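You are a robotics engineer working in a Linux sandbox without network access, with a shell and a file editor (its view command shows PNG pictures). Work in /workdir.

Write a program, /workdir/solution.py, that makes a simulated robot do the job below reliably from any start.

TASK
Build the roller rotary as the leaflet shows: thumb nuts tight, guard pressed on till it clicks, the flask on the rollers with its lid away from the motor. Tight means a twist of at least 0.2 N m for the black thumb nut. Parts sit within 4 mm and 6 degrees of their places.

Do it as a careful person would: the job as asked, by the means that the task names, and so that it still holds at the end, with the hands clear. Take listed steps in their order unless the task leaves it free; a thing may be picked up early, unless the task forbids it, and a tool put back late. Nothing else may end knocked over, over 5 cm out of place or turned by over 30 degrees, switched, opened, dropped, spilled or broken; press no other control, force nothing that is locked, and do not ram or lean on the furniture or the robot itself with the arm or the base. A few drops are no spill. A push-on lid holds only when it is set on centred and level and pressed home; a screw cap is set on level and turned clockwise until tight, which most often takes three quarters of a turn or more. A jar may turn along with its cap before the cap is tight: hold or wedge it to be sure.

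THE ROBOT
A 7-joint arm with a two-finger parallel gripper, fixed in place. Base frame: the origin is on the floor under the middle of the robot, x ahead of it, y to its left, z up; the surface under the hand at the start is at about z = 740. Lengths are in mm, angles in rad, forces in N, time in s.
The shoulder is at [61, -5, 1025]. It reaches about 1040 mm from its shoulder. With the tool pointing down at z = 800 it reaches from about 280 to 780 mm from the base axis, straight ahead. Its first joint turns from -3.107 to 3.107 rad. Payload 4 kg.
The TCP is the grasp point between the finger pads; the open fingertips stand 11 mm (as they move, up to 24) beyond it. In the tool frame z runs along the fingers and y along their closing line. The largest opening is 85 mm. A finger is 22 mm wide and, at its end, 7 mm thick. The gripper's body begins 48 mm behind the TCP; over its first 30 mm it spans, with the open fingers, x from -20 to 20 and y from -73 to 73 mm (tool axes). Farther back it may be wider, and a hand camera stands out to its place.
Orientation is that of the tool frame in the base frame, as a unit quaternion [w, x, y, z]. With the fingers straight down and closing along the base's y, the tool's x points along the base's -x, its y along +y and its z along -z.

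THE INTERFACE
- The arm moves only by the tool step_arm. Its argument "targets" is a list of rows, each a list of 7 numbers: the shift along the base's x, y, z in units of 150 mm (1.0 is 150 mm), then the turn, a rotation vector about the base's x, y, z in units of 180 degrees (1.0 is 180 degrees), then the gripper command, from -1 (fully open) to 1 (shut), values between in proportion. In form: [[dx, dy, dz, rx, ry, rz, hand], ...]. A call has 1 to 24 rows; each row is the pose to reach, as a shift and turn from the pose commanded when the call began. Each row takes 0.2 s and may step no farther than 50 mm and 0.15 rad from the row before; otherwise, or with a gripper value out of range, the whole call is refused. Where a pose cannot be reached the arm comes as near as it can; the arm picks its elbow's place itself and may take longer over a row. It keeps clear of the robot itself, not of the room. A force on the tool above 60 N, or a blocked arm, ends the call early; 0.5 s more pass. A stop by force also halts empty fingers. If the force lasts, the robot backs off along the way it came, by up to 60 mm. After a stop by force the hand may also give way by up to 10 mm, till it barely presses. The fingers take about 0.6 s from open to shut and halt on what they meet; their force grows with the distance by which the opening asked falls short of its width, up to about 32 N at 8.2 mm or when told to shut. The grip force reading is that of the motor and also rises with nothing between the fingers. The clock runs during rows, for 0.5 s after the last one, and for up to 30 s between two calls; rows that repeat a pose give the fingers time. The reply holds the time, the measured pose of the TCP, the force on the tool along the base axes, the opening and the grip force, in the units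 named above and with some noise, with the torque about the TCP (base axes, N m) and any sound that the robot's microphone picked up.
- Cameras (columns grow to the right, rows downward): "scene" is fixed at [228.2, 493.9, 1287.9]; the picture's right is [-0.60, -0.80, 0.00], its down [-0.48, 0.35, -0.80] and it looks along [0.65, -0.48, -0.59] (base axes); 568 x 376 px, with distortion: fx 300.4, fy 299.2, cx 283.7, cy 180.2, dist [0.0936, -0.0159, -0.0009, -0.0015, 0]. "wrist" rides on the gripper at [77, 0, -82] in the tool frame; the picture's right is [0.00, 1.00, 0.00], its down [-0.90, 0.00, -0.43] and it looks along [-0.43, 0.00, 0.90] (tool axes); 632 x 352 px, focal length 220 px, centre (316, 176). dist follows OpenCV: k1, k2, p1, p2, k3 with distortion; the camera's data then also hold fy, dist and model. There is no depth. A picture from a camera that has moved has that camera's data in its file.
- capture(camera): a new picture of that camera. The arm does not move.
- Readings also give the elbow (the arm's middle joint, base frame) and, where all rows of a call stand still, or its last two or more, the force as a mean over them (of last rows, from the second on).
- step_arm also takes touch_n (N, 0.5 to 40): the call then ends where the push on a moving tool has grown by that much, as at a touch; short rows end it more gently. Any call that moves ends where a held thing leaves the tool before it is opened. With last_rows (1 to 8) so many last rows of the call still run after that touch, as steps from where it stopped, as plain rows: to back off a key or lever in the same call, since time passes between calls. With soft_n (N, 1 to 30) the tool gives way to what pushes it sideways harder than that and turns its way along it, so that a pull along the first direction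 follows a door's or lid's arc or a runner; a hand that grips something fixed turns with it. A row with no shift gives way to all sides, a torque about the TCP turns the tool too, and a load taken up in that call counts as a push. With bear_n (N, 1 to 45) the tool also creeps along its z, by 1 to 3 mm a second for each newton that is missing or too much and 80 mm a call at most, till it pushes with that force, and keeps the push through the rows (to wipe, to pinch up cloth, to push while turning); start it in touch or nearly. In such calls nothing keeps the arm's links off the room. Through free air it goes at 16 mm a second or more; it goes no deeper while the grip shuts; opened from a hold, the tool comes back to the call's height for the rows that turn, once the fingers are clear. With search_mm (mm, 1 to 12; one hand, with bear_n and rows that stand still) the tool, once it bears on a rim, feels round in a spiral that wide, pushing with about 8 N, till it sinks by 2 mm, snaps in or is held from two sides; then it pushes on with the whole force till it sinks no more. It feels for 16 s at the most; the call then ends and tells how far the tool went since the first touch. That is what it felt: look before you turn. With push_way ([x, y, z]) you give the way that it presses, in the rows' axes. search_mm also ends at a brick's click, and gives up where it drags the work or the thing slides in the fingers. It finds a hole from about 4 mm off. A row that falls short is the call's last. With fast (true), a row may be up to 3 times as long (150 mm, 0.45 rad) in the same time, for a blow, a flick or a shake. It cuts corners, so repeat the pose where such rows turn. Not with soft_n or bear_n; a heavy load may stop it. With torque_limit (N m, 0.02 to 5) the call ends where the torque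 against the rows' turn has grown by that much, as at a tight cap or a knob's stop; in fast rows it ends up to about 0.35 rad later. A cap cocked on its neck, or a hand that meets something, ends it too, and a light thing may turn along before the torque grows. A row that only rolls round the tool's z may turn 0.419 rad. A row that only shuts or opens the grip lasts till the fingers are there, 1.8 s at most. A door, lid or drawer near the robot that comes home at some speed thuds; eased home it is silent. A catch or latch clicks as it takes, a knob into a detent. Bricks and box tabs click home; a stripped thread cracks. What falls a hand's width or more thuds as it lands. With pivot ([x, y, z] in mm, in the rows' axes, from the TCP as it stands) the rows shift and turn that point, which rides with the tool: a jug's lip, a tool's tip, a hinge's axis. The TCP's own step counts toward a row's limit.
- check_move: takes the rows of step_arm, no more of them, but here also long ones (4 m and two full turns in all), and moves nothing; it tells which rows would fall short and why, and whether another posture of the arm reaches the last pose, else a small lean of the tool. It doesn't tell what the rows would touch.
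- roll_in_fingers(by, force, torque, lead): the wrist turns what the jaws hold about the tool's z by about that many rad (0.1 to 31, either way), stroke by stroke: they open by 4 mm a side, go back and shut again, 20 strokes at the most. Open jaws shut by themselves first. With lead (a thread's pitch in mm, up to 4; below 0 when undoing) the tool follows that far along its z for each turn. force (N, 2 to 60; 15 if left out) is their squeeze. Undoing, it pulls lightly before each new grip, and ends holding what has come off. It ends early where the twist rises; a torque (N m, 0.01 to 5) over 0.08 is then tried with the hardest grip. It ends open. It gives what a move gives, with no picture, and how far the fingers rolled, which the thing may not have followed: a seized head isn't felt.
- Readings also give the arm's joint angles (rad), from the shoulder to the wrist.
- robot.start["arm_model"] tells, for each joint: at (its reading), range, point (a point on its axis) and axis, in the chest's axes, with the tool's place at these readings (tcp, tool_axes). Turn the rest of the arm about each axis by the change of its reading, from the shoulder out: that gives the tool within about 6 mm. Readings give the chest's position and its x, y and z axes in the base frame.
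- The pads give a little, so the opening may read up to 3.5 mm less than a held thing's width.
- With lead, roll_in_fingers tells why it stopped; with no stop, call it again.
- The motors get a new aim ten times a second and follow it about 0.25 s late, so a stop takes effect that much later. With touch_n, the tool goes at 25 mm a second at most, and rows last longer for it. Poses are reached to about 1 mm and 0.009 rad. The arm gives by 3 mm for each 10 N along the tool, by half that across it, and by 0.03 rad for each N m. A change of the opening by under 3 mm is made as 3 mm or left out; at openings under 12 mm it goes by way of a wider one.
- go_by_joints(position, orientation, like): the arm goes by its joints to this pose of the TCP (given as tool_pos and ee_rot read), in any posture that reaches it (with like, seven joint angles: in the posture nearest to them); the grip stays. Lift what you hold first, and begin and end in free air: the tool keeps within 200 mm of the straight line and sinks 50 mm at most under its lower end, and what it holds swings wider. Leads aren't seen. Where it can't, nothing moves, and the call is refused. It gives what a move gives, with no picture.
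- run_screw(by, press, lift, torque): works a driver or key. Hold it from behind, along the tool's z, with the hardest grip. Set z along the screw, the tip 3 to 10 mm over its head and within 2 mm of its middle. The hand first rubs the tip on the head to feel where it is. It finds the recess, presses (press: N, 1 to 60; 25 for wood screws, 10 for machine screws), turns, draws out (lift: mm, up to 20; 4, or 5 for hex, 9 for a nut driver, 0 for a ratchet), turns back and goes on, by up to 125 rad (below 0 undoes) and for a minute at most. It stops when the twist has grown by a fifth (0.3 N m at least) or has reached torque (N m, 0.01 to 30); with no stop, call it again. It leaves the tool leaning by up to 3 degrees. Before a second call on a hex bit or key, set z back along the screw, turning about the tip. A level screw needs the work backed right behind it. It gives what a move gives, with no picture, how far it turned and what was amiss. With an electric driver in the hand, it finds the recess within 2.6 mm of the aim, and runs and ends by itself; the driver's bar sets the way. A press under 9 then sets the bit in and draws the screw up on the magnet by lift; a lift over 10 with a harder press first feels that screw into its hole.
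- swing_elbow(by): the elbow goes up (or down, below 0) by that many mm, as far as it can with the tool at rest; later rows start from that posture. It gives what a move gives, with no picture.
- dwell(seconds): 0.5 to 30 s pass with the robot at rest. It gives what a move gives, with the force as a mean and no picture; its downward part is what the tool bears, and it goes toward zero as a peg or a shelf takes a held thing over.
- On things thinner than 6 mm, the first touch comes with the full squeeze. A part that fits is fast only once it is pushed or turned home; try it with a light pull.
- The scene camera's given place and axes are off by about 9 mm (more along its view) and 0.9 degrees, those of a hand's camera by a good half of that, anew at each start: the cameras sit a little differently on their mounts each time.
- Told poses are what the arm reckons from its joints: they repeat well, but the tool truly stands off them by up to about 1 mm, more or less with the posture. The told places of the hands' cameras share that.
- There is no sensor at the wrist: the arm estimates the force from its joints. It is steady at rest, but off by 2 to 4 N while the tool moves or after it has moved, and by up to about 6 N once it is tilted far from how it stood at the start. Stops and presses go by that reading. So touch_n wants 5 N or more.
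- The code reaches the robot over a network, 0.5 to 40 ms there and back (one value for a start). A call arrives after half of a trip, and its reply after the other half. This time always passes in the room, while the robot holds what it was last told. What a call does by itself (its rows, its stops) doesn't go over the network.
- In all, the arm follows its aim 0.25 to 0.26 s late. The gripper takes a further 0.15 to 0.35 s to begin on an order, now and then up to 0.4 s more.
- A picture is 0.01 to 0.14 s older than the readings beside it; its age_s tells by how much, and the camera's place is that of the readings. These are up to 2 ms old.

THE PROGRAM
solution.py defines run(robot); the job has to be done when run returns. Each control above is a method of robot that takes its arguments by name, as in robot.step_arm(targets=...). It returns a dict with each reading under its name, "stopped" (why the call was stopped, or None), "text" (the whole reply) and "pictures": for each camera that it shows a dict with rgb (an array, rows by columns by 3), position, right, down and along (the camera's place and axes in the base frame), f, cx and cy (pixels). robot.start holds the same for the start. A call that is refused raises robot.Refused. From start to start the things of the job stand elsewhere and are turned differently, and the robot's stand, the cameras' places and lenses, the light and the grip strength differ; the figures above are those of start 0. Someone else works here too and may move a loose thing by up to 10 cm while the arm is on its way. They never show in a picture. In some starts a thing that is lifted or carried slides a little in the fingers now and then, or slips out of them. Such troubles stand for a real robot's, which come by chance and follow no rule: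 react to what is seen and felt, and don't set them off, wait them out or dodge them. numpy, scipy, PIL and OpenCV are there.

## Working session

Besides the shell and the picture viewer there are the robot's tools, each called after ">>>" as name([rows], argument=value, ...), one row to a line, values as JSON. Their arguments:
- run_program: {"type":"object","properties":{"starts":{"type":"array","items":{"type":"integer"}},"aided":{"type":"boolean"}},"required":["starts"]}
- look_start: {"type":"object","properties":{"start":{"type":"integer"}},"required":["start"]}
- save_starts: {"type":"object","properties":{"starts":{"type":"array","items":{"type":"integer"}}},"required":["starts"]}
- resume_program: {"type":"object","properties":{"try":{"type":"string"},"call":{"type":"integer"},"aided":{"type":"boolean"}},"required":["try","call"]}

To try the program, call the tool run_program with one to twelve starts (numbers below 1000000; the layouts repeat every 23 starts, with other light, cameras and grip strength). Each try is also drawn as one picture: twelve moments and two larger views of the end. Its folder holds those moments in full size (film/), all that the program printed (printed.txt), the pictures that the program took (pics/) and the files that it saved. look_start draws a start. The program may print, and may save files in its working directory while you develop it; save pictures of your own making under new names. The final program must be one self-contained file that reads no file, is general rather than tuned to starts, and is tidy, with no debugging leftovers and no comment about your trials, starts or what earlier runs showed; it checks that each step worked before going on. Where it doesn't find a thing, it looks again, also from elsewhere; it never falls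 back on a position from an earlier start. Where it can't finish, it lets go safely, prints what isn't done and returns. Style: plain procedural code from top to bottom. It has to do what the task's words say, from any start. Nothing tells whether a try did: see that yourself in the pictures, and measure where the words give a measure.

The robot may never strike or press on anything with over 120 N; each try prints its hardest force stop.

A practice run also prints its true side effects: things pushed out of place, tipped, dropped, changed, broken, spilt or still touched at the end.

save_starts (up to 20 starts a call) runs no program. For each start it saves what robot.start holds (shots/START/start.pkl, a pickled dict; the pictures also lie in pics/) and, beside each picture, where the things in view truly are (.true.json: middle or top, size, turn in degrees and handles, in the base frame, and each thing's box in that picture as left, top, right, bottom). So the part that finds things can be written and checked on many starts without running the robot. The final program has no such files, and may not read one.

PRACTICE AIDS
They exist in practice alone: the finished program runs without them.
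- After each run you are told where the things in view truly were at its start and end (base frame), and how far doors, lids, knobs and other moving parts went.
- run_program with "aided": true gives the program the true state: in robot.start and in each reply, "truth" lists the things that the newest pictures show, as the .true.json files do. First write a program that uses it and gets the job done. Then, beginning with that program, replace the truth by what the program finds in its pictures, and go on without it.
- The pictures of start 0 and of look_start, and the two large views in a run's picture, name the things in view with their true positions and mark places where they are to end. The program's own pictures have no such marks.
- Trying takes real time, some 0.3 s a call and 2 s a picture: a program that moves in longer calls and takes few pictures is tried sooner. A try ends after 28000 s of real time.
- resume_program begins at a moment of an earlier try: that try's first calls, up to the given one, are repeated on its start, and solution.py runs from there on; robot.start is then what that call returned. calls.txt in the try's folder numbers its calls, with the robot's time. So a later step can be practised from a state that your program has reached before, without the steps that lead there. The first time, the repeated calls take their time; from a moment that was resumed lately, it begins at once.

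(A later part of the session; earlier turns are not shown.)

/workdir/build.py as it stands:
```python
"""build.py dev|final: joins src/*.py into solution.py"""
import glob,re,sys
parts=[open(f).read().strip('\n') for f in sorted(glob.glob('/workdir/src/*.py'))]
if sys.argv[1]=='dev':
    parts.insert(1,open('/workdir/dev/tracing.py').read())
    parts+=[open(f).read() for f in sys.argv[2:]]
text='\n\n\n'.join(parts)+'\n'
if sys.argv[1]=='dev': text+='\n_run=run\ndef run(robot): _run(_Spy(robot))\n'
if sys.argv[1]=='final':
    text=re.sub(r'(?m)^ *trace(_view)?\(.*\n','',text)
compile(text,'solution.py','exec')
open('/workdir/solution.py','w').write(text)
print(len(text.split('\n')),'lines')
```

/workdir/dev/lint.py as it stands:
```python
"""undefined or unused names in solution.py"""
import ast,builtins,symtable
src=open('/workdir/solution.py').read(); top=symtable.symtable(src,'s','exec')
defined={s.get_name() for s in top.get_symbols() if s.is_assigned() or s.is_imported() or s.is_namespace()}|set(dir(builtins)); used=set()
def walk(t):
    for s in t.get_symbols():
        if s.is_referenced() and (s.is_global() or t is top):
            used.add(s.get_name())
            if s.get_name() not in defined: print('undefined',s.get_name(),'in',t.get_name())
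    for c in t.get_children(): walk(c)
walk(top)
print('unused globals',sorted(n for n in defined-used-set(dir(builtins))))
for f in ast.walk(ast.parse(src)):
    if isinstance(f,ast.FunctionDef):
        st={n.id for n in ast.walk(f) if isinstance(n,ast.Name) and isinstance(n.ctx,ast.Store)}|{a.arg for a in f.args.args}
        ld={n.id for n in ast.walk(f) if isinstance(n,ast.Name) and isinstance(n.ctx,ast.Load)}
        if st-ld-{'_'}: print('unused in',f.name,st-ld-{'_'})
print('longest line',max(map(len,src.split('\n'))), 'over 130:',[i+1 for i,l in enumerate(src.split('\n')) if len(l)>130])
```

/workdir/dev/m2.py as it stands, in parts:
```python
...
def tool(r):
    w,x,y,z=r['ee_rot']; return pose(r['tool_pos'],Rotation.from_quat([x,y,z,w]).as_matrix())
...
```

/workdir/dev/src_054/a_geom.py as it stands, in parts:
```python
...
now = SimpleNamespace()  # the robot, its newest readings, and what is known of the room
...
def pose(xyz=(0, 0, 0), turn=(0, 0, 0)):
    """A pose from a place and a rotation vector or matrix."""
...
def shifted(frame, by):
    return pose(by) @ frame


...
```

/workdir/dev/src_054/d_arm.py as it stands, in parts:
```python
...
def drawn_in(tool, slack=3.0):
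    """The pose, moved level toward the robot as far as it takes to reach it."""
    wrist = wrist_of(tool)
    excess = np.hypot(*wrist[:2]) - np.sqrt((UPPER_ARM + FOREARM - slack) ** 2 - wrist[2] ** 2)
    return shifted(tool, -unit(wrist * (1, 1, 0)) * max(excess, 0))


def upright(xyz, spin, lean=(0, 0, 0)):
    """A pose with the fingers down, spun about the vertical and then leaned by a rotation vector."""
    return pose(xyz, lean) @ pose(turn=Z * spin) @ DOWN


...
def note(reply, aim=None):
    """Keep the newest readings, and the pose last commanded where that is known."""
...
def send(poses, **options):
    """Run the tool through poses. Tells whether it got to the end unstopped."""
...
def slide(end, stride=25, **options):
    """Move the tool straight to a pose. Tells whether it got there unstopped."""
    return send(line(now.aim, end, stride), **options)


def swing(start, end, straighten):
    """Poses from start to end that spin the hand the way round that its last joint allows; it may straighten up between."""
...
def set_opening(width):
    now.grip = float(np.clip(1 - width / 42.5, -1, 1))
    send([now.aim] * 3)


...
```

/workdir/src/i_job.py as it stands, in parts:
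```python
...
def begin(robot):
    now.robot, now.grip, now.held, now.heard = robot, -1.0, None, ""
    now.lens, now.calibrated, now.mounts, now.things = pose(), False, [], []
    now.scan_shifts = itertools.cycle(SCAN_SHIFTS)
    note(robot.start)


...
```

>>> run_program(starts=[271,253,278,266,268,270])

```text
start 271: the program ran to its end; ended at 1432 s after 389 calls; force stops 0; side effects: none; picture: runs/062_start271/film.png
truly, at the start (base frame, mm): rotary base middle [603.0, 45.0, 780.0], turned -95.0 degrees; drive motor middle [517.0, -184.0, 761.0], turned -97.0 degrees; bearing block middle [699.0, -141.0, 765.0], turned 165.0 degrees; keeper bar middle [623.0, -305.0, 745.0], turned 127.0 degrees; bearing block middle [699.0, -215.0, 765.0], turned -170.0 degrees; keeper bar middle [392.0, -123.0, 745.0], turned 116.0 degrees; blue roller middle [577.0, 394.0, 765.0], turned -94.0 degrees; blue roller middle [639.0, 389.0, 765.0], turned -94.0 degrees; steel flask middle [433.0, 300.0, 767.0], turned -52.0 degrees; black thumb nut middle [486.0, -50.0, 750.0], turned 40.0 degrees; black thumb nut middle [727.0, 48.0, 750.0], turned -100.0 degrees; black thumb nut middle [489.0, -102.0, 750.0], turned 10.0 degrees; black thumb nut middle [731.0, 131.0, 750.0], turned -43.0 degrees; wheel guard middle [419.0, -322.0, 751.0], turned -124.0 degrees; brown gift box lid flap middle [623.0, -520.0, 741.0], turned to 0.0 degrees (shut 90.0, open 0.0)
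truly, at the end (base frame, mm): rotary base middle [603.0, 45.0, 780.0], turned -95.0 degrees; drive motor middle [611.0, 142.0, 773.0], turned -95.0 degrees; bearing block middle [607.0, 92.0, 777.0], turned 175.0 degrees; keeper bar middle [592.0, -72.0, 807.0], turned 175.0 degrees; bearing block middle [592.0, -71.0, 777.0], turned 175.0 degrees; keeper bar middle [606.0, 92.0, 807.0], turned 175.0 degrees; blue roller middle [622.0, 18.0, 793.0], turned -95.0 degrees; blue roller middle [580.0, 21.0, 793.0], turned -95.0 degrees; steel flask middle [600.0, 8.0, 826.0], turned -95.0 degrees; black thumb nut middle [564.0, 95.0, 822.0], turned 74.0 degrees; black thumb nut middle [650.0, 88.0, 822.0], turned -116.0 degrees; black thumb nut middle [635.0, -76.0, 822.0], turned -7.0 degrees; black thumb nut middle [550.0, -68.0, 822.0], turned -103.0 degrees; wheel guard middle [609.0, 118.0, 785.0], turned -95.0 degrees; rotary leaflet middle [871.0, 81.0, 873.0], turned -90.0 degrees; roller rest middle [644.0, 388.0, 749.0], turned -94.0 degrees
truly, parts that move: brown gift box lid flap turns from 90 (shut) to 0 (open) degrees: 0 at the start, 0 to 0 on the way, 0 at the end; brown gift box left lid wing turns from 90 (shut) to 0 (open) degrees: 0 at the start, 0 to 0 on the way, 0 at the end
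The rotary is built.

start 253: the program ran to its end; ended at 1282 s after 352 calls; force stops 0; side effects: none; picture: runs/062_start253/film.png
truly, at the start (base frame, mm): rotary base middle [619.0, 123.0, 780.0], turned -93.0 degrees; drive motor middle [613.0, -324.0, 761.0], turned -94.0 degrees; bearing block middle [436.0, 124.0, 765.0], turned -175.0 degrees; keeper bar middle [482.0, -166.0, 745.0], turned 124.0 degrees; bearing block middle [366.0, -236.0, 765.0], turned -155.0 degrees; keeper bar middle [735.0, -75.0, 745.0], turned -93.0 degrees; blue roller middle [629.0, 408.0, 765.0], turned -90.0 degrees; blue roller middle [691.0, 407.0, 765.0], turned -90.0 degrees; steel flask middle [875.0, 395.0, 767.0], turned -127.0 degrees; black thumb nut middle [724.0, 163.0, 750.0], turned 65.0 degrees; black thumb nut middle [356.0, -55.0, 750.0], turned 136.0 degrees; black thumb nut middle [432.0, -9.0, 750.0], turned -34.0 degrees; black thumb nut middle [490.0, 193.0, 750.0], turned -140.0 degrees; wheel guard middle [641.0, -171.0, 751.0], turned 76.0 degrees
truly, at the end (base frame, mm): rotary base middle [619.0, 123.0, 780.0], turned -93.0 degrees; drive motor middle [625.0, 219.0, 773.0], turned -93.0 degrees; bearing block middle [622.0, 170.0, 777.0], turned 177.0 degrees; keeper bar middle [612.0, 6.0, 807.0], turned 176.0 degrees; bearing block middle [613.0, 6.0, 777.0], turned 177.0 degrees; keeper bar middle [621.0, 170.0, 807.0], turned -3.0 degrees; blue roller middle [598.0, 99.0, 793.0], turned -93.0 degrees; blue roller middle [639.0, 96.0, 793.0], turned -94.0 degrees; steel flask middle [618.0, 86.0, 826.0], turned -93.0 degrees; black thumb nut middle [569.0, 8.0, 822.0], turned 21.0 degrees; black thumb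 nut middle [655.0, 3.0, 822.0], turned 121.0 degrees; black thumb nut middle [579.0, 172.0, 822.0], turned -47.0 degrees; black thumb nut middle [665.0, 167.0, 822.0], turned 178.0 degrees; wheel guard middle [624.0, 197.0, 785.0], turned -93.0 degrees; rotary leaflet middle [866.0, 103.0, 873.0], turned -90.0 degrees; roller rest middle [698.0, 406.0, 749.0], turned -90.0 degrees
truly, parts that move: brown gift box left lid wing turns from 90 (shut) to 0 (open) degrees: 0 at the start, 0 to 0 on the way, 0 at the end; brown gift box lid flap turns from 90 (shut) to 0 (open) degrees: 0 at the start, 0 to 0 on the way, 0 at the end; brown gift box lid turns from 90 (shut) to 0 (open) degrees: 0 at the start, 0 to 0 on the way, 0 at the end
The rotary is built.

start 278: the program ran to its end; ended at 1270 s after 363 calls; force stops 0; side effects: none; picture: runs/062_start278/film.png
truly, at the start (base frame, mm): rotary base middle [658.0, -40.0, 780.0], turned -90.0 degrees; drive motor middle [682.0, -228.0, 761.0], turned 168.0 degrees; bearing block middle [448.0, -58.0, 765.0], turned -158.0 degrees; keeper bar middle [730.0, -314.0, 745.0], turned 175.0 degrees; bearing block middle [587.0, -477.0, 765.0], turned 17.0 degrees; keeper bar middle [611.0, -411.0, 745.0], turned -179.0 degrees; blue roller middle [570.0, 278.0, 755.0], turned -73.0 degrees; blue roller middle [761.0, 275.0, 765.0], turned -86.0 degrees; steel flask middle [463.0, 50.0, 767.0], turned 82.0 degrees; black thumb nut middle [781.0, -5.0, 750.0], turned -143.0 degrees; black thumb nut middle [449.0, -139.0, 750.0], turned 66.0 degrees; black thumb nut middle [574.0, 135.0, 750.0], turned -23.0 degrees; black thumb nut middle [595.0, -299.0, 750.0], turned -74.0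 degrees; wheel guard middle [478.0, -236.0, 751.0], turned 89.0 degrees
truly, at the end (base frame, mm): rotary base middle [658.0, -40.0, 780.0], turned -90.0 degrees; drive motor middle [658.0, 57.0, 773.0], turned -90.0 degrees; bearing block middle [658.0, 7.0, 777.0], turned -180.0 degrees; keeper bar middle [658.0, 8.0, 807.0], turned 180.0 degrees; bearing block middle [658.0, -157.0, 777.0], turned 0.0 degrees; keeper bar middle [657.0, -157.0, 807.0], turned -180.0 degrees; blue roller middle [636.0, -65.0, 793.0], turned -90.0 degrees; blue roller middle [679.0, -65.0, 793.0], turned -90.0 degrees; steel flask middle [658.0, -75.0, 825.0], turned -90.0 degrees; black thumb nut middle [615.0, -157.0, 822.0], turned 176.0 degrees; black thumb nut middle [701.0, -157.0, 822.0], turned 42.0 degrees; black thumb nut middle [701.0, 7.0, 822.0], turned -62.0 degrees; black thumb nut middle [615.0, 7.0, 822.0], turned -65.0 degrees; wheel guard middle [658.0, 34.0, 785.0], turned -89.0 degrees; rotary leaflet middle [929.0, -77.0, 873.0], turned -90.0 degrees; roller rest middle [767.0, 274.0, 749.0], turned -86.0 degrees
truly, parts that move: brown gift box lid flap turns from 90 (shut) to 0 (open) degrees: 0 at the start, 0 to 0 on the way, 0 at the end; brown gift box left lid wing turns from 90 (shut) to 0 (open) degrees: 0 at the start, 0 to 0 on the way, 0 at the end
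Trouble with a roller in its notches: no grasp was found for the roller where it lay.
Trouble with a thumb nut tight: the nut is not where it was.
The rotary is built.

start 266: the program ran to its end; ended at 1647 s after 474 calls; force stops 0; side effects: none; picture: runs/062_start266/film.png
truly, at the start (base frame, mm): rotary base middle [606.0, 127.0, 780.0], turned -105.0 degrees; drive motor middle [722.0, -250.0, 761.0], turned 82.0 degrees; bearing block middle [538.0, -299.0, 765.0], turned 23.0 degrees; keeper bar middle [598.0, -226.0, 745.0], turned -1.0 degrees; bearing block middle [669.0, -112.0, 765.0], turned -47.0 degrees; keeper bar middle [355.0, -187.0, 745.0], turned 157.0 degrees; blue roller middle [559.0, 420.0, 765.0], turned -90.0 degrees; blue roller middle [348.0, 199.0, 755.0], turned 90.0 degrees; steel flask middle [821.0, 449.0, 767.0], turned -102.0 degrees; black thumb nut middle [627.0, 526.0, 750.0], turned 134.0 degrees; black thumb nut middle [467.0, -180.0, 750.0], turned 104.0 degrees; black thumb nut middle [486.0, -106.0, 750.0], turned -78.0 degrees; black thumb nut middle [406.0, 159.0, 750.0], turned 87.0 degrees; wheel guard middle [367.0, -81.0, 751.0], turned 46.0 degrees; roller rest middle [628.0, 419.0, 749.0], turned -90.0 degrees
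truly, at the end (base frame, mm): rotary base middle [606.0, 127.0, 780.0], turned -105.0 degrees; drive motor middle [632.0, 221.0, 773.0], turned -105.0 degrees; bearing block middle [575.0, 14.0, 777.0], turned -16.0 degrees; keeper bar middle [618.0, 172.0, 807.0], turned -16.0 degrees; bearing block middle [619.0, 172.0, 777.0], turned -16.0 degrees; keeper bar middle [574.0, 14.0, 807.0], turned 164.0 degrees; blue roller middle [620.0, 96.0, 793.0], turned -106.0 degrees; blue roller middle [579.0, 108.0, 793.0], turned -105.0 degrees; steel flask middle [597.0, 95.0, 826.0], turned -105.0 degrees; black thumb nut middle [534.0, 26.0, 822.0], turned 68.0 degrees; black thumb nut middle [617.0, 3.0, 822.0], turned 112.0 degrees; black thumb nut middle [577.0, 184.0, 822.0], turned -72.0 degrees; black thumb nut middle [660.0, 161.0, 822.0], turned 48.0 degrees; wheel guard middle [626.0, 198.0, 785.0], turned -105.0 degrees; rotary leaflet middle [844.0, 139.0, 873.0], turned -88.0 degrees; roller rest middle [627.0, 418.0, 749.0], turned -90.0 degrees
truly, parts that move: brown gift box left lid wing turns from 90 (shut) to 0 (open) degrees: 0 at the start, 0 to 0 on the way, 0 at the end; brown gift box lid flap turns from 90 (shut) to 0 (open) degrees: 0 at the start, 0 to 0 on the way, 0 at the end; brown gift box lid turns from 90 (shut) to 0 (open) degrees: 0 at the start, 0 to 0 on the way, 0 at the end
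Trouble with a keeper bar on its studs: the arm was stopped on its way (stopped in row 8: the held thing left the tool; the commanded pose is now the measured one).
Trouble with a keeper bar on its studs: no grasp was found for the bar where it lay.
Trouble with a keeper bar on its studs: no grasp was found for the bar where it lay.
Trouble with a keeper bar on its studs: no grasp was found for the bar where it lay.
The rotary is built.

start 268: the program ran to its end; ended at 1262 s after 352 calls; force stops 0; side effects: none; picture: runs/062_start268/film.png
truly, at the start (base frame, mm): rotary base middle [708.0, 160.0, 780.0], turned -90.0 degrees; drive motor middle [512.0, 13.0, 761.0], turned 54.0 degrees; bearing block middle [618.0, -92.0, 765.0], turned 73.0 degrees; keeper bar middle [707.0, -167.0, 745.0], turned -131.0 degrees; bearing block middle [659.0, -293.0, 765.0], turned -58.0 degrees; keeper bar middle [779.0, -59.0, 745.0], turned -42.0 degrees; blue roller middle [655.0, 464.0, 765.0], turned -88.0 degrees; blue roller middle [518.0, 507.0, 755.0], turned -96.0 degrees; steel flask middle [747.0, 350.0, 767.0], turned -170.0 degrees; black thumb nut middle [458.0, 200.0, 750.0], turned -122.0 degrees; black thumb nut middle [546.0, -73.0, 750.0], turned -101.0 degrees; black thumb nut middle [803.0, 278.0, 750.0], turned 36.0 degrees; black thumb nut middle [546.0, 102.0, 750.0], turned -64.0 degrees; wheel guard middle [378.0, -21.0, 751.0], turned 83.0 degrees; brown gift box lid flap middle [723.0, -420.0, 741.0], turned to 0.0 degrees (shut 90.0, open 0.0); brown gift box left lid wing middle [622.0, -509.0, 741.0], turned to 0.0 degrees (shut 90.0, open 0.0)
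truly, at the end (base frame, mm): rotary base middle [708.0, 160.0, 780.0], turned -90.0 degrees; drive motor middle [708.0, 257.0, 773.0], turned -90.0 degrees; bearing block middle [708.0, 208.0, 777.0], turned 0.0 degrees; keeper bar middle [707.0, 43.0, 807.0], turned -180.0 degrees; bearing block middle [707.0, 43.0, 777.0], turned 0.0 degrees; keeper bar middle [708.0, 208.0, 807.0], turned 0.0 degrees; blue roller middle [687.0, 137.0, 793.0], turned -90.0 degrees; blue roller middle [728.0, 135.0, 793.0], turned -90.0 degrees; steel flask middle [708.0, 125.0, 826.0], turned -90.0 degrees; black thumb nut middle [665.0, 43.0, 822.0], turned -176.0 degrees; black thumb nut middle [751.0, 43.0, 822.0], turned -111.0 degrees; black thumb nut middle [751.0, 207.0, 822.0], turned 8.0 degrees; black thumb nut middle [665.0, 207.0, 822.0], turned -88.0 degrees; wheel guard middle [708.0, 234.0, 785.0], turned -90.0 degrees; rotary leaflet middle [966.0, 145.0, 873.0], turned -94.0 degrees; roller rest middle [722.0, 465.0, 749.0], turned -88.0 degrees
truly, parts that move: brown gift box lid flap turns from 90 (shut) to 0 (open) degrees: 0 at the start, 0 to 0 on the way, 0 at the end; brown gift box left lid wing turns from 90 (shut) to 0 (open) degrees: 0 at the start, 0 to 0 on the way, 0 at the end; brown gift box left back ear turns from 90 (shut) to 0 (open) degrees: 0 at the start, 0 to 0 on the way, 0 at the end
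The rotary is built.

start 270: the program ran to its end; ended at 1507 s after 417 calls; force stops 0; side effects: none; picture: runs/062_start270/film.png
truly, at the start (base frame, mm): rotary base middle [648.0, 140.0, 780.0], turned 93.0 degrees; drive motor middle [539.0, -143.0, 761.0], turned -89.0 degrees; bearing block middle [632.0, -102.0, 765.0], turned -124.0 degrees; keeper bar middle [667.0, -209.0, 745.0], turned -1.0 degrees; bearing block middle [481.0, -346.0, 765.0], turned -170.0 degrees; keeper bar middle [621.0, -335.0, 745.0], turned -50.0 degrees; blue roller middle [583.0, 462.0, 765.0], turned -100.0 degrees; blue roller middle [644.0, 452.0, 765.0], turned -100.0 degrees; steel flask middle [775.0, 401.0, 770.0], turned 170.0 degrees; black thumb nut middle [363.0, 252.0, 750.0], turned 142.0 degrees; black thumb nut middle [527.0, 57.0, 750.0], turned 34.0 degrees; black thumb nut middle [474.0, 215.0, 750.0], turned 64.0 degrees; black thumb nut middle [491.0, 122.0, 750.0], turned -84.0 degrees; wheel guard middle [399.0, -238.0, 751.0], turned -52.0 degrees; rotary leaflet middle [864.0, 58.0, 873.0], turned -91.0 degrees; roller rest middle [649.0, 449.0, 749.0], turned -100.0 degrees
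truly, at the end (base frame, mm): rotary base middle [648.0, 140.0, 780.0], turned 93.0 degrees; drive motor middle [654.0, 43.0, 773.0], turned 93.0 degrees; bearing block middle [651.0, 93.0, 777.0], turned -177.0 degrees; keeper bar middle [650.0, 93.0, 807.0], turned 3.0 degrees; bearing block middle [641.0, 257.0, 777.0], turned -177.0 degrees; keeper bar middle [641.0, 256.0, 807.0], turned 3.0 degrees; blue roller middle [626.0, 164.0, 793.0], turned 93.0 degrees; blue roller middle [667.0, 167.0, 793.0], turned 93.0 degrees; steel flask middle [646.0, 175.0, 826.0], turned 93.0 degrees; black thumb nut middle [599.0, 254.0, 822.0], turned 92.0 degrees; black thumb nut middle [608.0, 91.0, 822.0], turned 14.0 degrees; black thumb nut middle [694.0, 95.0, 822.0], turned 18.0 degrees; black thumb nut middle [685.0, 259.0, 822.0], turned -102.0 degrees; wheel guard middle [652.0, 66.0, 785.0], turned 93.0 degrees; rotary leaflet middle [864.0, 58.0, 873.0], turned -91.0 degrees; roller rest middle [649.0, 449.0, 749.0], turned -100.0 degrees
truly, parts that move: brown gift box left lid wing turns from 90 (shut) to 0 (open) degrees: 0 at the start, 0 to 0 on the way, 0 at the end; brown gift box lid flap turns from 90 (shut) to 0 (open) degrees: 0 at the start, 0 to 0 on the way, 0 at the end; brown gift box lid turns from 90 (shut) to 0 (open) degrees: 0 at the start, 0 to 0 on the way, 0 at the end
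Trouble with a bearing block on its studs: the arm was stopped on its way (stopped in row 17: the held thing left the tool; the commanded pose is now the measured one).
The rotary is built.
```

```bash
cd /workdir && python build.py final && python dev/lint.py; python - <<'E'
import glob,re
import numpy as np
C=[];F=[]
for f in sorted(glob.glob('runs/062_start*/log.txt')):
    print(f); line=''
    for l in open(f):
        if '] pull' in l:
            if line: print('  ',line)
            line=''
        if '] centre' in l:
            C.append(np.array(re.search(r'centre \[(.*?)\]',l)[1].split(),float)); F.append(eval(re.search(r' j(\[.*?\])',l)[1])+eval(re.search(r' F(\[.*?\])',l)[1]))
        if '] roll' in l:
            a=l.split(); q=eval(re.search(r' j(\[.*?\])',l)[1]); stop=l.split(']')[-1].strip()
            line+=f"{a[2]}/{a[4]}/{a[5]}/j{q[2]},{q[6]}{'T' if 'torque asked' in stop else '('+stop+')' if stop else ''}  "
    print('  ',line)
print(np.abs(C).max(0),np.min(F,0),np.max(F,0))
E
grep -n -B14 -A10 "TROUBLE no grasp" runs/062_start278/log.txt | grep -v "send\|travel" | cut -c1-190
```

```text
1758 lines
unused globals ['run']
longest line 128 over 130: []
runs/062_start253/log.txt
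   4.40/0.08/15.71/j0.8,-3.0  1.27/0.08/15.71/j0.8,-3.0  0.60/0.08/3.37/j0.1,-0.8T  0.53/0.40/0.37/j0.1,-0.8T  0.53/0.40/0.02/j0.0,-0.4T  
   4.47/0.08/15.36/j0.6,-2.8  1.41/0.08/15.36/j0.6,-2.8  0.54/0.08/4.36/j0.1,-0.7T  0.51/0.40/0.19/j0.1,-0.6T  0.45/0.40/0.30/j0.1,-0.6T  
   4.33/0.08/16.06/j0.9,-2.9  1.13/0.08/16.06/j0.9,-3.0  0.57/0.08/2.85/j0.5,-1.7T  0.53/0.40/0.19/j0.1,-0.4T  0.46/0.40/0.37/j0.1,-0.4T  
   4.40/0.08/15.71/j0.7,-2.8  1.27/0.08/15.71/j0.7,-2.8  0.49/0.08/3.94/j-0.1,0.1T  0.19/0.40/1.50/j0.3,-1.3  0.19/0.08/0.00/j-0.0,-0.0T  -0.11/0.40/1.50/j0.4,-1.3  -0.16/0.40/0.28/j0.1,-0.3T  -0.17/0.40/0.02/j0.1,-0.3T  
runs/062_start266/log.txt
   4.43/0.08/15.53/j0.8,-2.8  1.34/0.08/15.53/j0.8,-2.9  0.53/0.08/4.10/j-0.0,-0.3T  0.23/0.40/1.50/j0.5,-1.8  0.23/0.08/0.00/j0.0,-0.3T  -0.07/0.40/1.50/j0.4,-1.6  -0.37/0.40/1.50/j0.4,-1.6  -0.67/0.40/1.50/j0.4,-1.6  -0.97/0.40/1.50/j0.4,-1.6  -1.27/0.40/1.50/j0.4,-1.6  -1.27/0.30/0.02/j0.0,-0.4T  -1.57/0.30/1.50/j0.4,-1.6  -1.67/0.30/0.51/j0.1,-0.8T  
   4.47/0.08/15.36/j0.6,-2.7  1.41/0.08/15.36/j0.6,-2.7  0.54/0.08/4.38/j0.1,-0.7T  0.50/0.40/0.19/j0.1,-0.7T  0.20/0.40/1.50/j0.3,-1.6  0.20/0.08/0.00/j-0.0,-0.2T  0.20/0.40/0.00/j0.0,-0.3T  
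   4.29/0.08/16.23/j1.0,-3.1  1.06/0.08/16.23/j1.0,-3.1  0.55/0.08/2.58/j0.5,-1.5T  0.46/0.40/0.47/j0.1,-0.2T  0.16/0.40/1.50/j0.4,-1.2  0.15/0.08/0.04/j0.0,-0.1T  0.15/0.40/0.02/j0.1,-0.2T  
   4.36/0.08/15.88/j0.8,-2.8  1.20/0.08/15.88/j0.8,-2.8  0.54/0.08/3.33/j0.1,-0.3T  0.47/0.40/0.37/j0.1,-0.4T  0.39/0.40/0.37/j0.1,-0.4T  
runs/062_start268/log.txt
   4.47/0.08/15.36/j0.6,-2.9  1.41/0.08/15.36/j0.6,-2.8  0.54/0.08/4.36/j0.1,-0.7T  0.44/0.40/0.54/j0.0,-0.5T  0.40/0.40/0.19/j0.1,-0.6T  
   4.54/0.08/15.01/j0.2,-2.7  1.55/0.08/15.01/j0.2,-2.7  0.57/0.08/4.90/j0.1,-1.3T  0.48/0.40/0.47/j0.0,-0.4T  0.47/0.40/0.04/j0.0,-0.4T  
   4.40/0.08/15.71/j0.7,-2.8  1.27/0.08/15.71/j0.7,-2.8  0.52/0.08/3.81/j-0.1,0.2T  0.42/0.40/0.47/j0.0,-0.3T  0.38/0.40/0.19/j0.0,-0.3T  
   4.47/0.08/15.36/j0.4,-2.7  1.41/0.08/15.36/j0.4,-2.7  0.54/0.08/4.36/j0.1,-0.5T  0.45/0.40/0.47/j0.0,-0.2T  0.44/0.40/0.04/j0.0,-0.2T  
runs/062_start270/log.txt
   4.43/0.08/15.53/j0.6,-2.8  1.34/0.08/15.53/j0.6,-2.8  0.62/0.08/3.65/j-0.0,-0.1T  0.58/0.40/0.19/j0.1,-0.6T  0.28/0.40/1.50/j0.3,-1.5  0.28/0.08/0.00/j-0.0,-0.1T  0.08/0.40/1.01/j0.1,-0.6T  
   4.40/0.08/15.71/j0.8,-2.9  1.27/0.08/15.71/j0.8,-2.8  0.60/0.08/3.37/j0.1,-0.7T  0.30/0.40/1.50/j0.4,-1.4  0.30/0.08/0.00/j-0.0,-0.2T  0.30/0.40/0.04/j0.0,-0.2T  -0.00/0.40/1.50/j0.4,-1.4  -0.30/0.40/1.50/j0.4,-1.4  -0.60/0.40/1.50/j0.4,-1.5  -0.90/0.40/1.50/j0.4,-1.4  -0.90/0.40/0.02/j0.0,-0.2T  
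   4.50/0.08/15.18/j0.5,-2.8  1.48/0.08/15.18/j0.5,-2.8  0.56/0.08/4.64/j0.1,-0.9T  0.52/0.40/0.19/j0.1,-0.9T  0.52/0.40/0.02/j0.0,-0.4T  
   4.47/0.08/15.36/j0.7,-2.9  1.41/0.08/15.36/j0.7,-2.9  0.54/0.08/4.38/j0.1,-0.8T  0.43/0.40/0.54/j0.1,-0.7T  0.13/0.40/1.50/j0.4,-1.7  0.13/0.08/0.00/j0.0,-0.5T  -0.17/0.40/1.50/j0.4,-1.9  -0.27/0.40/0.51/j0.2,-1.2T  
runs/062_start271/log.txt
   4.36/0.08/15.88/j0.9,-2.9  1.20/0.08/15.88/j0.9,-3.0  0.54/0.08/3.33/j0.1,-0.5T  0.24/0.40/1.50/j0.3,-1.1  0.24/0.08/0.00/j0.0,-0.2T  0.24/0.40/0.02/j0.0,-0.3T  0.23/0.40/0.02/j0.0,-0.2T  
   4.40/0.08/15.71/j0.7,-2.9  1.27/0.08/15.71/j0.7,-2.9  0.51/0.08/3.82/j-0.1,0.0T  0.40/0.40/0.56/j0.0,-0.3T  0.36/0.40/0.19/j0.1,-0.4T  
   4.29/0.08/16.23/j0.9,-2.9  1.06/0.08/16.23/j1.0,-2.9  0.55/0.08/2.57/j0.4,-1.2T  0.25/0.40/1.50/j0.3,-0.7  0.25/0.08/0.00/j-0.0,0.1T  -0.04/0.40/1.50/j0.4,-1.1  -0.14/0.40/0.51/j0.1,-0.3T  -0.44/0.40/1.50/j0.4,-1.1  -0.74/0.40/1.50/j0.4,-1.1  -1.04/0.40/1.50/j0.4,-1.1  -1.34/0.30/1.50/j0.4,-1.1  -1.64/0.30/1.50/j0.4,-1.1  -1.64/0.30/0.02/j0.0,0.1T  
   4.36/0.08/15.88/j0.8,-2.8  1.20/0.08/15.88/j0.8,-2.8  0.54/0.08/3.33/j0.1,-0.2T  0.53/0.40/0.04/j0.0,-0.1T  0.23/0.40/1.50/j0.4,-1.2  0.23/0.08/0.00/j-0.0,0.1T  -0.06/0.40/1.50/j0.4,-1.2  -0.36/0.40/1.50/j0.4,-1.2  -0.66/0.40/1.50/j0.4,-1.2  -0.66/0.40/0.02/j-0.0,0.1T  
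runs/062_start278/log.txt
   4.36/0.08/15.88/j0.8,-2.8  1.20/0.08/15.88/j0.8,-2.9  0.54/0.08/3.33/j0.0,-0.2T  0.50/0.40/0.19/j0.1,-0.3T  0.50/0.40/0.02/j-0.0,-0.1T  
   4.40/0.08/15.71/j0.6,-2.9  1.27/0.08/15.71/j0.6,-2.9  0.51/0.08/3.82/j-0.1,0.2T  0.51/0.40/0.04/j0.0,-0.3T  0.45/0.40/0.30/j0.0,-0.3T  
   4.33/0.08/16.06/j0.8,-2.8  1.13/0.08/16.06/j0.8,-2.8  0.56/0.08/2.86/j0.5,-1.6T  0.40/0.40/0.82/j0.1,-0.1T  0.33/0.40/0.37/j0.1,-0.1T  
   4.36/0.08/15.88/j0.6,-2.8  1.20/0.08/15.88/j0.6,-2.8  0.54/0.08/3.33/j0.1,-0.2T  0.50/0.40/0.19/j0.1,-0.2T  0.50/0.40/0.02/j-0.0,0.2T  
[1.12 1.24 1.34] [-0.3  0.6 -0.   0.3 -0.1  0.8 -0.4 -3.  -3.  -2. ] [0.4 1.3 0.1 1.7 0.  1.6 0.3 2.  3.  3. ]
122-[134|198] view 24 call 71
123-[134|198] held 0.82 [-0.06  0.46  0.29] [ 0.01 -0.07 -0.04]
124-[134|198] base [0.8  0.95 0.18] -0.24 0.73
127-[139|204] insert block (0, 0) short -0.51 [-0.11 -0.82] 
130-[142|206] view 25 call 76
131-[142|206] base [-0.   -0.68  0.05] 0.09 0.70
132-[142|206] seated block [-0.74  0.42 -2.17] 1.01 0.88 
133:[142|209] TROUBLE no grasp was found for the roller where it lay
138-[151|214] view 26 call 80
142-[158|218] view 27 call 83
143-[158|218] stock [('nut', [781.0, -4.0, 740.0]), ('nut', [573.0, 136.0, 740.0]), ('nut', [595.0, -298.0, 740.0]), ('nut', [449.0, -138.0, 740.0]), ('guard', [478.0, -268.0, 751.0]), ('bar
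```

```bash
cd /workdir && cat > dev/exp_n5.py <<'E'
def run(robot):
    begin(robot); now.grip=1-38/42.5
    def nuts(cam):
        r=robot.capture(camera=cam)
        return [x for x in r['truth'] if 'nut' in x['name'] and x['centre'][2]>800]
    slide(shifted(now.aim,50*Z)); z=now.tool[2,3]-50
    slide(drawn_in(shifted(now.aim,100*Z)))
    N={tuple(x['centre'][:2]) for x in nuts('scene')+nuts('wrist')}
    for xy in sorted(N):
        def yaw():
            for cam in ('wrist','scene'):
                c=[x['yaw'] for x in nuts(cam) if np.hypot(*np.subtract(x['centre'][:2],xy))<6]
                if c: return c[0]
        t=upright((*xy,846),np.pi)
        send(swing(now.aim,drawn_in(shifted(t,50*Z)),False)); out=[yaw()]; slide(t,8)
        set_opening(0); send([t]*3); t0=now.reply['wrist_torque'][2]
        for a in (0.03,0.06,0.1,0.2,0.35,0.6):
            send([t@pose(turn=Z*a)]*3); out.append((a,round(now.reply['wrist_torque'][2]-t0,2),yaw()))
        set_opening(38); slide(drawn_in(shifted(t,50*Z)))
        print(xy,out)
E
python build.py dev dev/exp_n5.py; for s in 278 266 253; do grep roll_in runs/062_start$s/calls.txt | tail -1; done
```

```text
1843 lines
295 1159.3 s roll_in_fingers
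393 1508.4 s roll_in_fingers
281 1163.7 s roll_in_fingers
```

>>> resume_program(try="062_start278", call=295, aided=true)

```text
start 278: the program ran to its end; ended at 1226 s after 80 calls; force stops 0; side effects: none; picture: runs/063_start278/film.png
truly, at the start (base frame, mm): rotary base middle [658.0, -40.0, 780.0], turned -90.0 degrees; drive motor middle [682.0, -228.0, 761.0], turned 168.0 degrees; bearing block middle [448.0, -58.0, 765.0], turned -158.0 degrees; keeper bar middle [730.0, -314.0, 745.0], turned 175.0 degrees; bearing block middle [587.0, -477.0, 765.0], turned 17.0 degrees; keeper bar middle [611.0, -411.0, 745.0], turned -179.0 degrees; blue roller middle [570.0, 278.0, 755.0], turned -73.0 degrees; blue roller middle [761.0, 275.0, 765.0], turned -86.0 degrees; steel flask middle [463.0, 50.0, 767.0], turned 82.0 degrees; black thumb nut middle [781.0, -5.0, 750.0], turned -143.0 degrees; black thumb nut middle [449.0, -139.0, 750.0], turned 66.0 degrees; black thumb nut middle [574.0, 135.0, 750.0], turned -23.0 degrees; black thumb nut middle [595.0, -299.0, 750.0], turned -74.0 degrees; wheel guard middle [478.0, -236.0, 751.0], turned 89.0 degrees
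truly, at the end (base frame, mm): rotary base middle [658.0, -40.0, 780.0], turned -90.0 degrees; drive motor middle [658.0, 57.0, 773.0], turned -90.0 degrees; bearing block middle [658.0, 7.0, 777.0], turned -180.0 degrees; keeper bar middle [658.0, 8.0, 807.0], turned 180.0 degrees; bearing block middle [658.0, -157.0, 777.0], turned 0.0 degrees; keeper bar middle [657.0, -157.0, 807.0], turned -180.0 degrees; blue roller middle [636.0, -65.0, 793.0], turned -90.0 degrees; blue roller middle [679.0, -65.0, 793.0], turned -90.0 degrees; steel flask middle [463.0, 50.0, 767.0], turned 82.0 degrees; black thumb nut middle [615.0, -157.0, 822.0], turned 174.0 degrees; black thumb nut middle [701.0, -157.0, 822.0], turned 39.0 degrees; black thumb nut middle [701.0, 7.0, 822.0], turned -66.0 degrees; black thumb nut middle [615.0, 7.0, 822.0], turned -70.0 degrees; wheel guard middle [478.0, -236.0, 751.0], turned 89.0 degrees; rotary leaflet middle [929.0, -77.0, 873.0], turned -90.0 degrees; roller rest middle [767.0, 274.0, 749.0], turned -86.0 degrees
truly, parts that move: brown gift box lid flap turns from 90 (shut) to 0 (open) degrees: 0 at the start, 0 to 0 on the way, 0 at the end; brown gift box left lid wing turns from 90 (shut) to 0 (open) degrees: 0 at the start, 0 to 0 on the way, 0 at the end
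(615.0, -157.0) [176.0, (0.03, 0.35, 176.0), (0.06, 0.12, 176.0), (0.1, 0.3, 176.0), (0.2, 0.04, 176.0), (0.35, 0.37, 176.0), (0.6, 0.1, 174.0)]
(615.0, 7.0) [-65.0, (0.03, 0.46, -65.0), (0.06, 0.19, -65.0), (0.1, -0.1, -65.0), (0.2, 0.14, -65.0), (0.35, 0.13, -65.0), (0.6, 0.17, -70.0)]
(701.0, -157.0) [42.0, (0.03, 0.25, 42.0), (0.06, 0.41, 42.0), (0.1, 0.22, 42.0), (0.2, 0.68, 40.0), (0.35, 0.13, 39.0), (0.6, 0.27, 39.0)]
(701.0, 7.0) [-62.0, (0.03, 0.35, -62.0), (0.06, 0.54, -62.0), (0.1, 0.45, -62.0), (0.2, 0.22, -62.0), (0.35, 0.57, -62.0), (0.6, 0.31, -66.0)]
```

```bash
cd /workdir && python - <<'E'
s=open('dev/exp_n5.py').read()
a=s.index("        set_opening(0); send"); b=s.index("        set_opening(38); slide")
s=s[:a]+'''        for tq in (0.25,0.25,1.0,1.0):
            send(swing(now.aim,t,False))
            note(robot.roll_in_fingers(by=1.5,force=20,torque=tq,lead=1.25)); out.append((tq,now.reply['fingers rolled'],(now.reply['stopped'] or '')[-24:],yaw()))
'''+s[b:]
open('dev/exp_n5.py','w').write(s)
E
python build.py dev dev/exp_n5.py
```

```text
1843 lines
```

>>> resume_program(try="062_start266", call=393, aided=true)

```text
start 266: the program ran to its end; ended at 1724 s after 72 calls; force stops 0; side effects: none; picture: runs/064_start266/film.png
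truly, at the start (base frame, mm): rotary base middle [606.0, 127.0, 780.0], turned -105.0 degrees; drive motor middle [722.0, -250.0, 761.0], turned 82.0 degrees; bearing block middle [538.0, -299.0, 765.0], turned 23.0 degrees; keeper bar middle [598.0, -226.0, 745.0], turned -1.0 degrees; bearing block middle [669.0, -112.0, 765.0], turned -47.0 degrees; keeper bar middle [355.0, -187.0, 745.0], turned 157.0 degrees; blue roller middle [559.0, 420.0, 765.0], turned -90.0 degrees; blue roller middle [348.0, 199.0, 755.0], turned 90.0 degrees; steel flask middle [821.0, 449.0, 767.0], turned -102.0 degrees; black thumb nut middle [627.0, 526.0, 750.0], turned 134.0 degrees; black thumb nut middle [467.0, -180.0, 750.0], turned 104.0 degrees; black thumb nut middle [486.0, -106.0, 750.0], turned -78.0 degrees; black thumb nut middle [406.0, 159.0, 750.0], turned 87.0 degrees; wheel guard middle [367.0, -81.0, 751.0], turned 46.0 degrees; roller rest middle [628.0, 419.0, 749.0], turned -90.0 degrees
truly, at the end (base frame, mm): rotary base middle [606.0, 127.0, 780.0], turned -105.0 degrees; drive motor middle [632.0, 221.0, 773.0], turned -105.0 degrees; bearing block middle [575.0, 14.0, 777.0], turned -16.0 degrees; keeper bar middle [618.0, 172.0, 807.0], turned -16.0 degrees; bearing block middle [619.0, 172.0, 777.0], turned -16.0 degrees; keeper bar middle [574.0, 14.0, 807.0], turned 164.0 degrees; blue roller middle [620.0, 96.0, 793.0], turned -106.0 degrees; blue roller middle [579.0, 108.0, 793.0], turned -105.0 degrees; steel flask middle [821.0, 449.0, 767.0], turned -102.0 degrees; black thumb nut middle [534.0, 26.0, 822.0], turned 65.0 degrees; black thumb nut middle [617.0, 3.0, 822.0], turned 110.0 degrees; black thumb nut middle [577.0, 184.0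, 822.0], turned -73.0 degrees; black thumb nut middle [660.0, 161.0, 822.0], turned 47.0 degrees; wheel guard middle [367.0, -81.0, 751.0], turned 46.0 degrees; rotary leaflet middle [844.0, 139.0, 873.0], turned -88.0 degrees; roller rest middle [627.0, 418.0, 749.0], turned -90.0 degrees
truly, parts that move: brown gift box left lid wing turns from 90 (shut) to 0 (open) degrees: 0 at the start, 0 to 0 on the way, 0 at the end; brown gift box lid flap turns from 90 (shut) to 0 (open) degrees: 0 at the start, 0 to 0 on the way, 0 at the end; brown gift box lid turns from 90 (shut) to 0 (open) degrees: 0 at the start, 0 to 0 on the way, 0 at the end
(534.0, 26.0) [68.0, (0.25, 0.017, ' to the torque asked for', 69.0), (0.25, 0.035, ' to the torque asked for', 73.0), (1.0, 1.501, '', 65.0), (1.0, 1.501, '', 65.0)]
(577.0, 184.0) [-72.0, (0.25, 1.501, '', -73.0), (0.25, 0.017, ' to the torque asked for', -73.0), (1.0, 1.501, '', -73.0), (1.0, 1.501, '', -73.0)]
(617.0, 3.0) [112.0, (0.25, 0.0, ' to the torque asked for', 112.0), (0.25, 1.501, '', 111.0), (1.0, 1.501, '', 111.0), (1.0, 1.501, '', 110.0)]
(660.0, 161.0) [48.0, (0.25, 0.0, ' to the torque asked for', 48.0), (0.25, 0.506, ' to the torque asked for', 48.0), (1.0, 1.501, '', 47.0), (1.0, 1.501, '', 47.0)]
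```

```bash
cd /workdir && python build.py final; grep -n "TROUBLE\|route\|drag\|follow bar" runs/062_start266/log.txt | sed -n 6,34p | cut -c1-170; echo; grep -n "stock\|route roller\|follow roller" runs/062_start278/log.txt | head -8 | sed -E "s/\('(nut|bar|guard|block|motor|base|leaflet)', \[[^]]*\]\),? ?//g" | cut -c1-330
```

```text
1758 lines
186:[202|251] route bar [ 597.11 -226.38  744.92] direct [array([179.12,   0.05,   0.  ]), array([164.65,  -0.  ,   0.  ])] 40 27
191:[208|254] follow bar [-0.01 -0.41  0.16] [-0.   -0.01  0.09] 0.94
195:[211|256] follow bar [0.11 0.16 0.49] [ 0.   -0.04  0.02] 0.97
200:[217|262] TROUBLE the arm was stopped on its way (stopped in row 8: the held thing left the tool; the commanded pose is now the measured one)
248:[261|346] TROUBLE no grasp was found for the bar where it lay
264:[320|381] drag [-0.25 -0.25 -1.69] [ -0. -50.   0.] F[-2, 1, 8] w0.0 j[-0.4, 1.0, -0.1, 1.2, -0.5, 1.2, 0.6]  
266:[323|384] TROUBLE no grasp was found for the bar where it lay
283:[353|406] drag [ 1.04  0.24 -1.67] [ -0. -50.   0.] F[0, 1, 7] w0.0 j[-0.3, 0.9, -0.0, 1.4, -0.3, 0.9, 0.5]  
285:[356|410] TROUBLE no grasp was found for the bar where it lay
296:[370|419] route bar [613.63 -86.73 745.03] direct [array([-176.02,   -0.02,    0.01]), array([164.65,   0.  ,  -0.  ])] 40 27
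301:[377|422] follow bar [-0.14 -0.12  0.29] [-0.    0.01  0.01] 0.94
305:[380|424] follow bar [0.12 0.49 0.37] [ 0.   -0.05 -0.05] 1.00
321:[391|436] route bar [ 353.85 -187.61  744.71] direct [array([157.1 ,   0.04,   0.11]), array([164.45,   0.  ,  -0.  ])] 40 40
326:[396|438] follow bar [-0.18  0.21  0.33] [ 0.01  0.02 -0.01] 1.00
330:[400|440] follow bar [0.34 0.03 0.63] [-0.01 -0.02  0.01] 1.00
346:[411|453] route nut [ 484.97 -106.67  739.91] direct [array([164.39,   0.03,  -0.04]), array([-165.43,    0.  ,   -0.  ])] 46 46
428:[758|990] route nut [405.58 160.01 740.22] direct [array([-150.19,    0.02,   -0.02]), array([-165.41,    0.  ,   -0.  ])] 46 46
485:[1008|1406] route nut [626.85 525.16 739.76] stage [array([-135.29,    7.05,   -7.09]), array([165.  ,  -2.59,  -9.66])] 46 46
504:[1033|1425] route nut [ 580.06 -119.68  740.  ] direct [array([165.25,   0.11,  -0.09]), array([179.48,   0.  ,  -0.  ])] 46 46
563:[1285|1854] route nut [ 466.35 -180.44  740.22] direct [array([149.68,   0.03,  -0.03]), array([179.53,   0.  ,  -0.  ])] 46 46
614:[1512|2230] route guard [397.89 -76.15 750.93] stage [array([-171.24,   -0.09,   -0.01]), array([90.,  0., -0.])] 24 24
634:[1539|2252] route guard [400.02 135.6  751.8 ] stage [array([-90.04, -44.82,   0.1 ]), array([-120.  ,   38.97,  -22.5 ])] 24 24
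654:[1572|2271] route guard [ 549.42 -180.19  738.88] direct [array([150.22,   0.64,  -0.26]), array([164.62,   0.  ,  -0.  ])] 42 34
701:[1611|2311] route flask [822.42 448.47 765.24] direct [array([-99.66,   3.27, -31.11]), array([-105.48,    9.64,   -2.67])] 61 74

143:[158|218] stock [('roller', [569.0, 279.0, 755.0]), ('roller', [761.0, 276.0, 763.0]), ('flask', [462.0, 50.0, 766.0]), ('rest', [766.0, 273.0, 739.0])] {}
144:[158|218] route roller [569.02 279.2  754.56] direct [array([-73.11,   1.57,   0.48]), array([-89.92,   0.  ,  -0.  ])] 44 44
150:[167|223] follow roller [0.21 0.99 0.22] [-0.58  1.34  0.  ] 0.77
154:[170|225] follow roller [ 0.41 -1.41  0.07] [ 1.17 -0.19 -0.1 ] 0.83
170:[182|236] route roller [761.07 275.85 763.29] direct [array([-85.19,   1.82,  -4.86]), array([-90.,   0.,  -0.])] 31 31
175:[187|239] follow roller [0.13 1.1  3.03] [-1.15 -0.84 -0.71] 0.80
179:[190|241] follow roller [-0.28 -1.4  -2.34] [-0.08  0.08 -0.07] 0.87
317:[484|714] stock [('flask', [461.0, 50.0, 766.0]), ('rest', [767.0, 274.0, 739.0]), ] {}
```

```bash
cd /workdir && python build.py final && python dev/lint.py && cp solution.py dev/final_065.py && diff dev/final_054.py solution.py; grep -n "trace\|open(\|pickle\|truth" solution.py; head -20 solution.py
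```

```text
1758 lines
unused globals ['run']
longest line 128 over 130: []
1553a1554
> SNUG_TORQUE = 0.08  # N m, at which a nut has run down
1620a1622,1632
> def centre_on_nut(seat):
>     """Bring the open fingers round a nut on its stud, with the wrist wound back to the middle of its range."""
>     hold = inverse(pose(Z * (10 + fingertip(26))) @ DOWN)
>     tool = nearest_alike("nut", seat_pose(seat, max(seat.height, 0)), upright((0, 0, 0), np.pi) @ hold) @ inverse(hold)
>     if distance(now.tool, tool) > 25:
>         travel(drawn_in(shifted(tool, 35 * Z)))
>     else:
>         send(swing(now.aim, tool, False))
>     slide(tool, 8)
> 
> 
1622,1623c1634,1638
<     """Run a nut down its stud till it has twice withstood the torque, centring the fingers on it anew for each round."""
<     hold, withstood = inverse(pose(Z * (10 + fingertip(26))) @ DOWN), 0
---
>     """Run a nut lightly down its stud, then twist it on till it has twice withstood the torque.
> 
>     The hard strokes are short: at the end of the wrist's range they would push the base aside.
>     """
>     withstood, resisted = 0, False
1625,1636c1640,1644
<     for _ in range(9):
<         angles = now.reply["joint angles"]
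<         if abs(angles[2]) > 1.1:  # the strokes have swung the elbow far out: wind back and begin anew from above
<             slide(drawn_in(shifted(now.aim, 60 * Z) @ pose(turn=Z * 0.8 * angles[6])))
<             check_base(look())
<         afar = distance(now.tool, part.at) > 60
<         near = upright((0, 0, 0), np.pi) if afar else now.tool
<         tool = nearest_alike("nut", seat_pose(seat, max(seat.height, 0)), near @ hold) @ inverse(hold)
<         if afar:
<             travel(drawn_in(shifted(tool, 35 * Z)))
<         slide(tool, 8)
<         note(now.robot.roll_in_fingers(by=31, force=20, torque=NUT_TORQUES[int(seat.height < -3)], lead=NUT_PITCH))
---
>     for _ in range(20):
>         centre_on_nut(seat)
>         hard = resisted or seat.height <= 0
>         by, torque = (1.5, NUT_TORQUES[int(seat.height < -1)]) if hard else (31, SNUG_TORQUE)
>         note(now.robot.roll_in_fingers(by=by, force=20, torque=torque, lead=NUT_PITCH))
1642c1650,1651
<         withstood += "torque asked for" in stop
---
>         resisted = "torque asked for" in stop
>         withstood += hard and resisted
1391:    best = max((at @ turn for turn in ALIKE[kind]), key=lambda p: np.trace(p[:3, :3].T @ other[:3, :3]))
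import functools
import itertools
from types import SimpleNamespace

import cv2
import numpy as np
from scipy.sparse.csgraph import dijkstra
from scipy.spatial import cKDTree
from scipy.spatial.transform import Rotation

X, Y, Z = np.eye(3)
DEG = np.pi / 180


class Trouble(Exception):
    """A step did not work out; the message tells what was seen or felt."""


now = SimpleNamespace()  # the robot, its newest readings, and what is known of the room
```

```bash
cd /workdir && sed -i "s/The hard strokes are short: at the end of the wrist's range they would push the base aside./The hard strokes are short, so that they stay well within the wrist's range./" src/i_job.py && python build.py final && python dev/lint.py && cp solution.py dev/final_065.py && cp -r src dev/src_065
```

```text
1758 lines
unused globals ['run']
longest line 128 over 130: []
```

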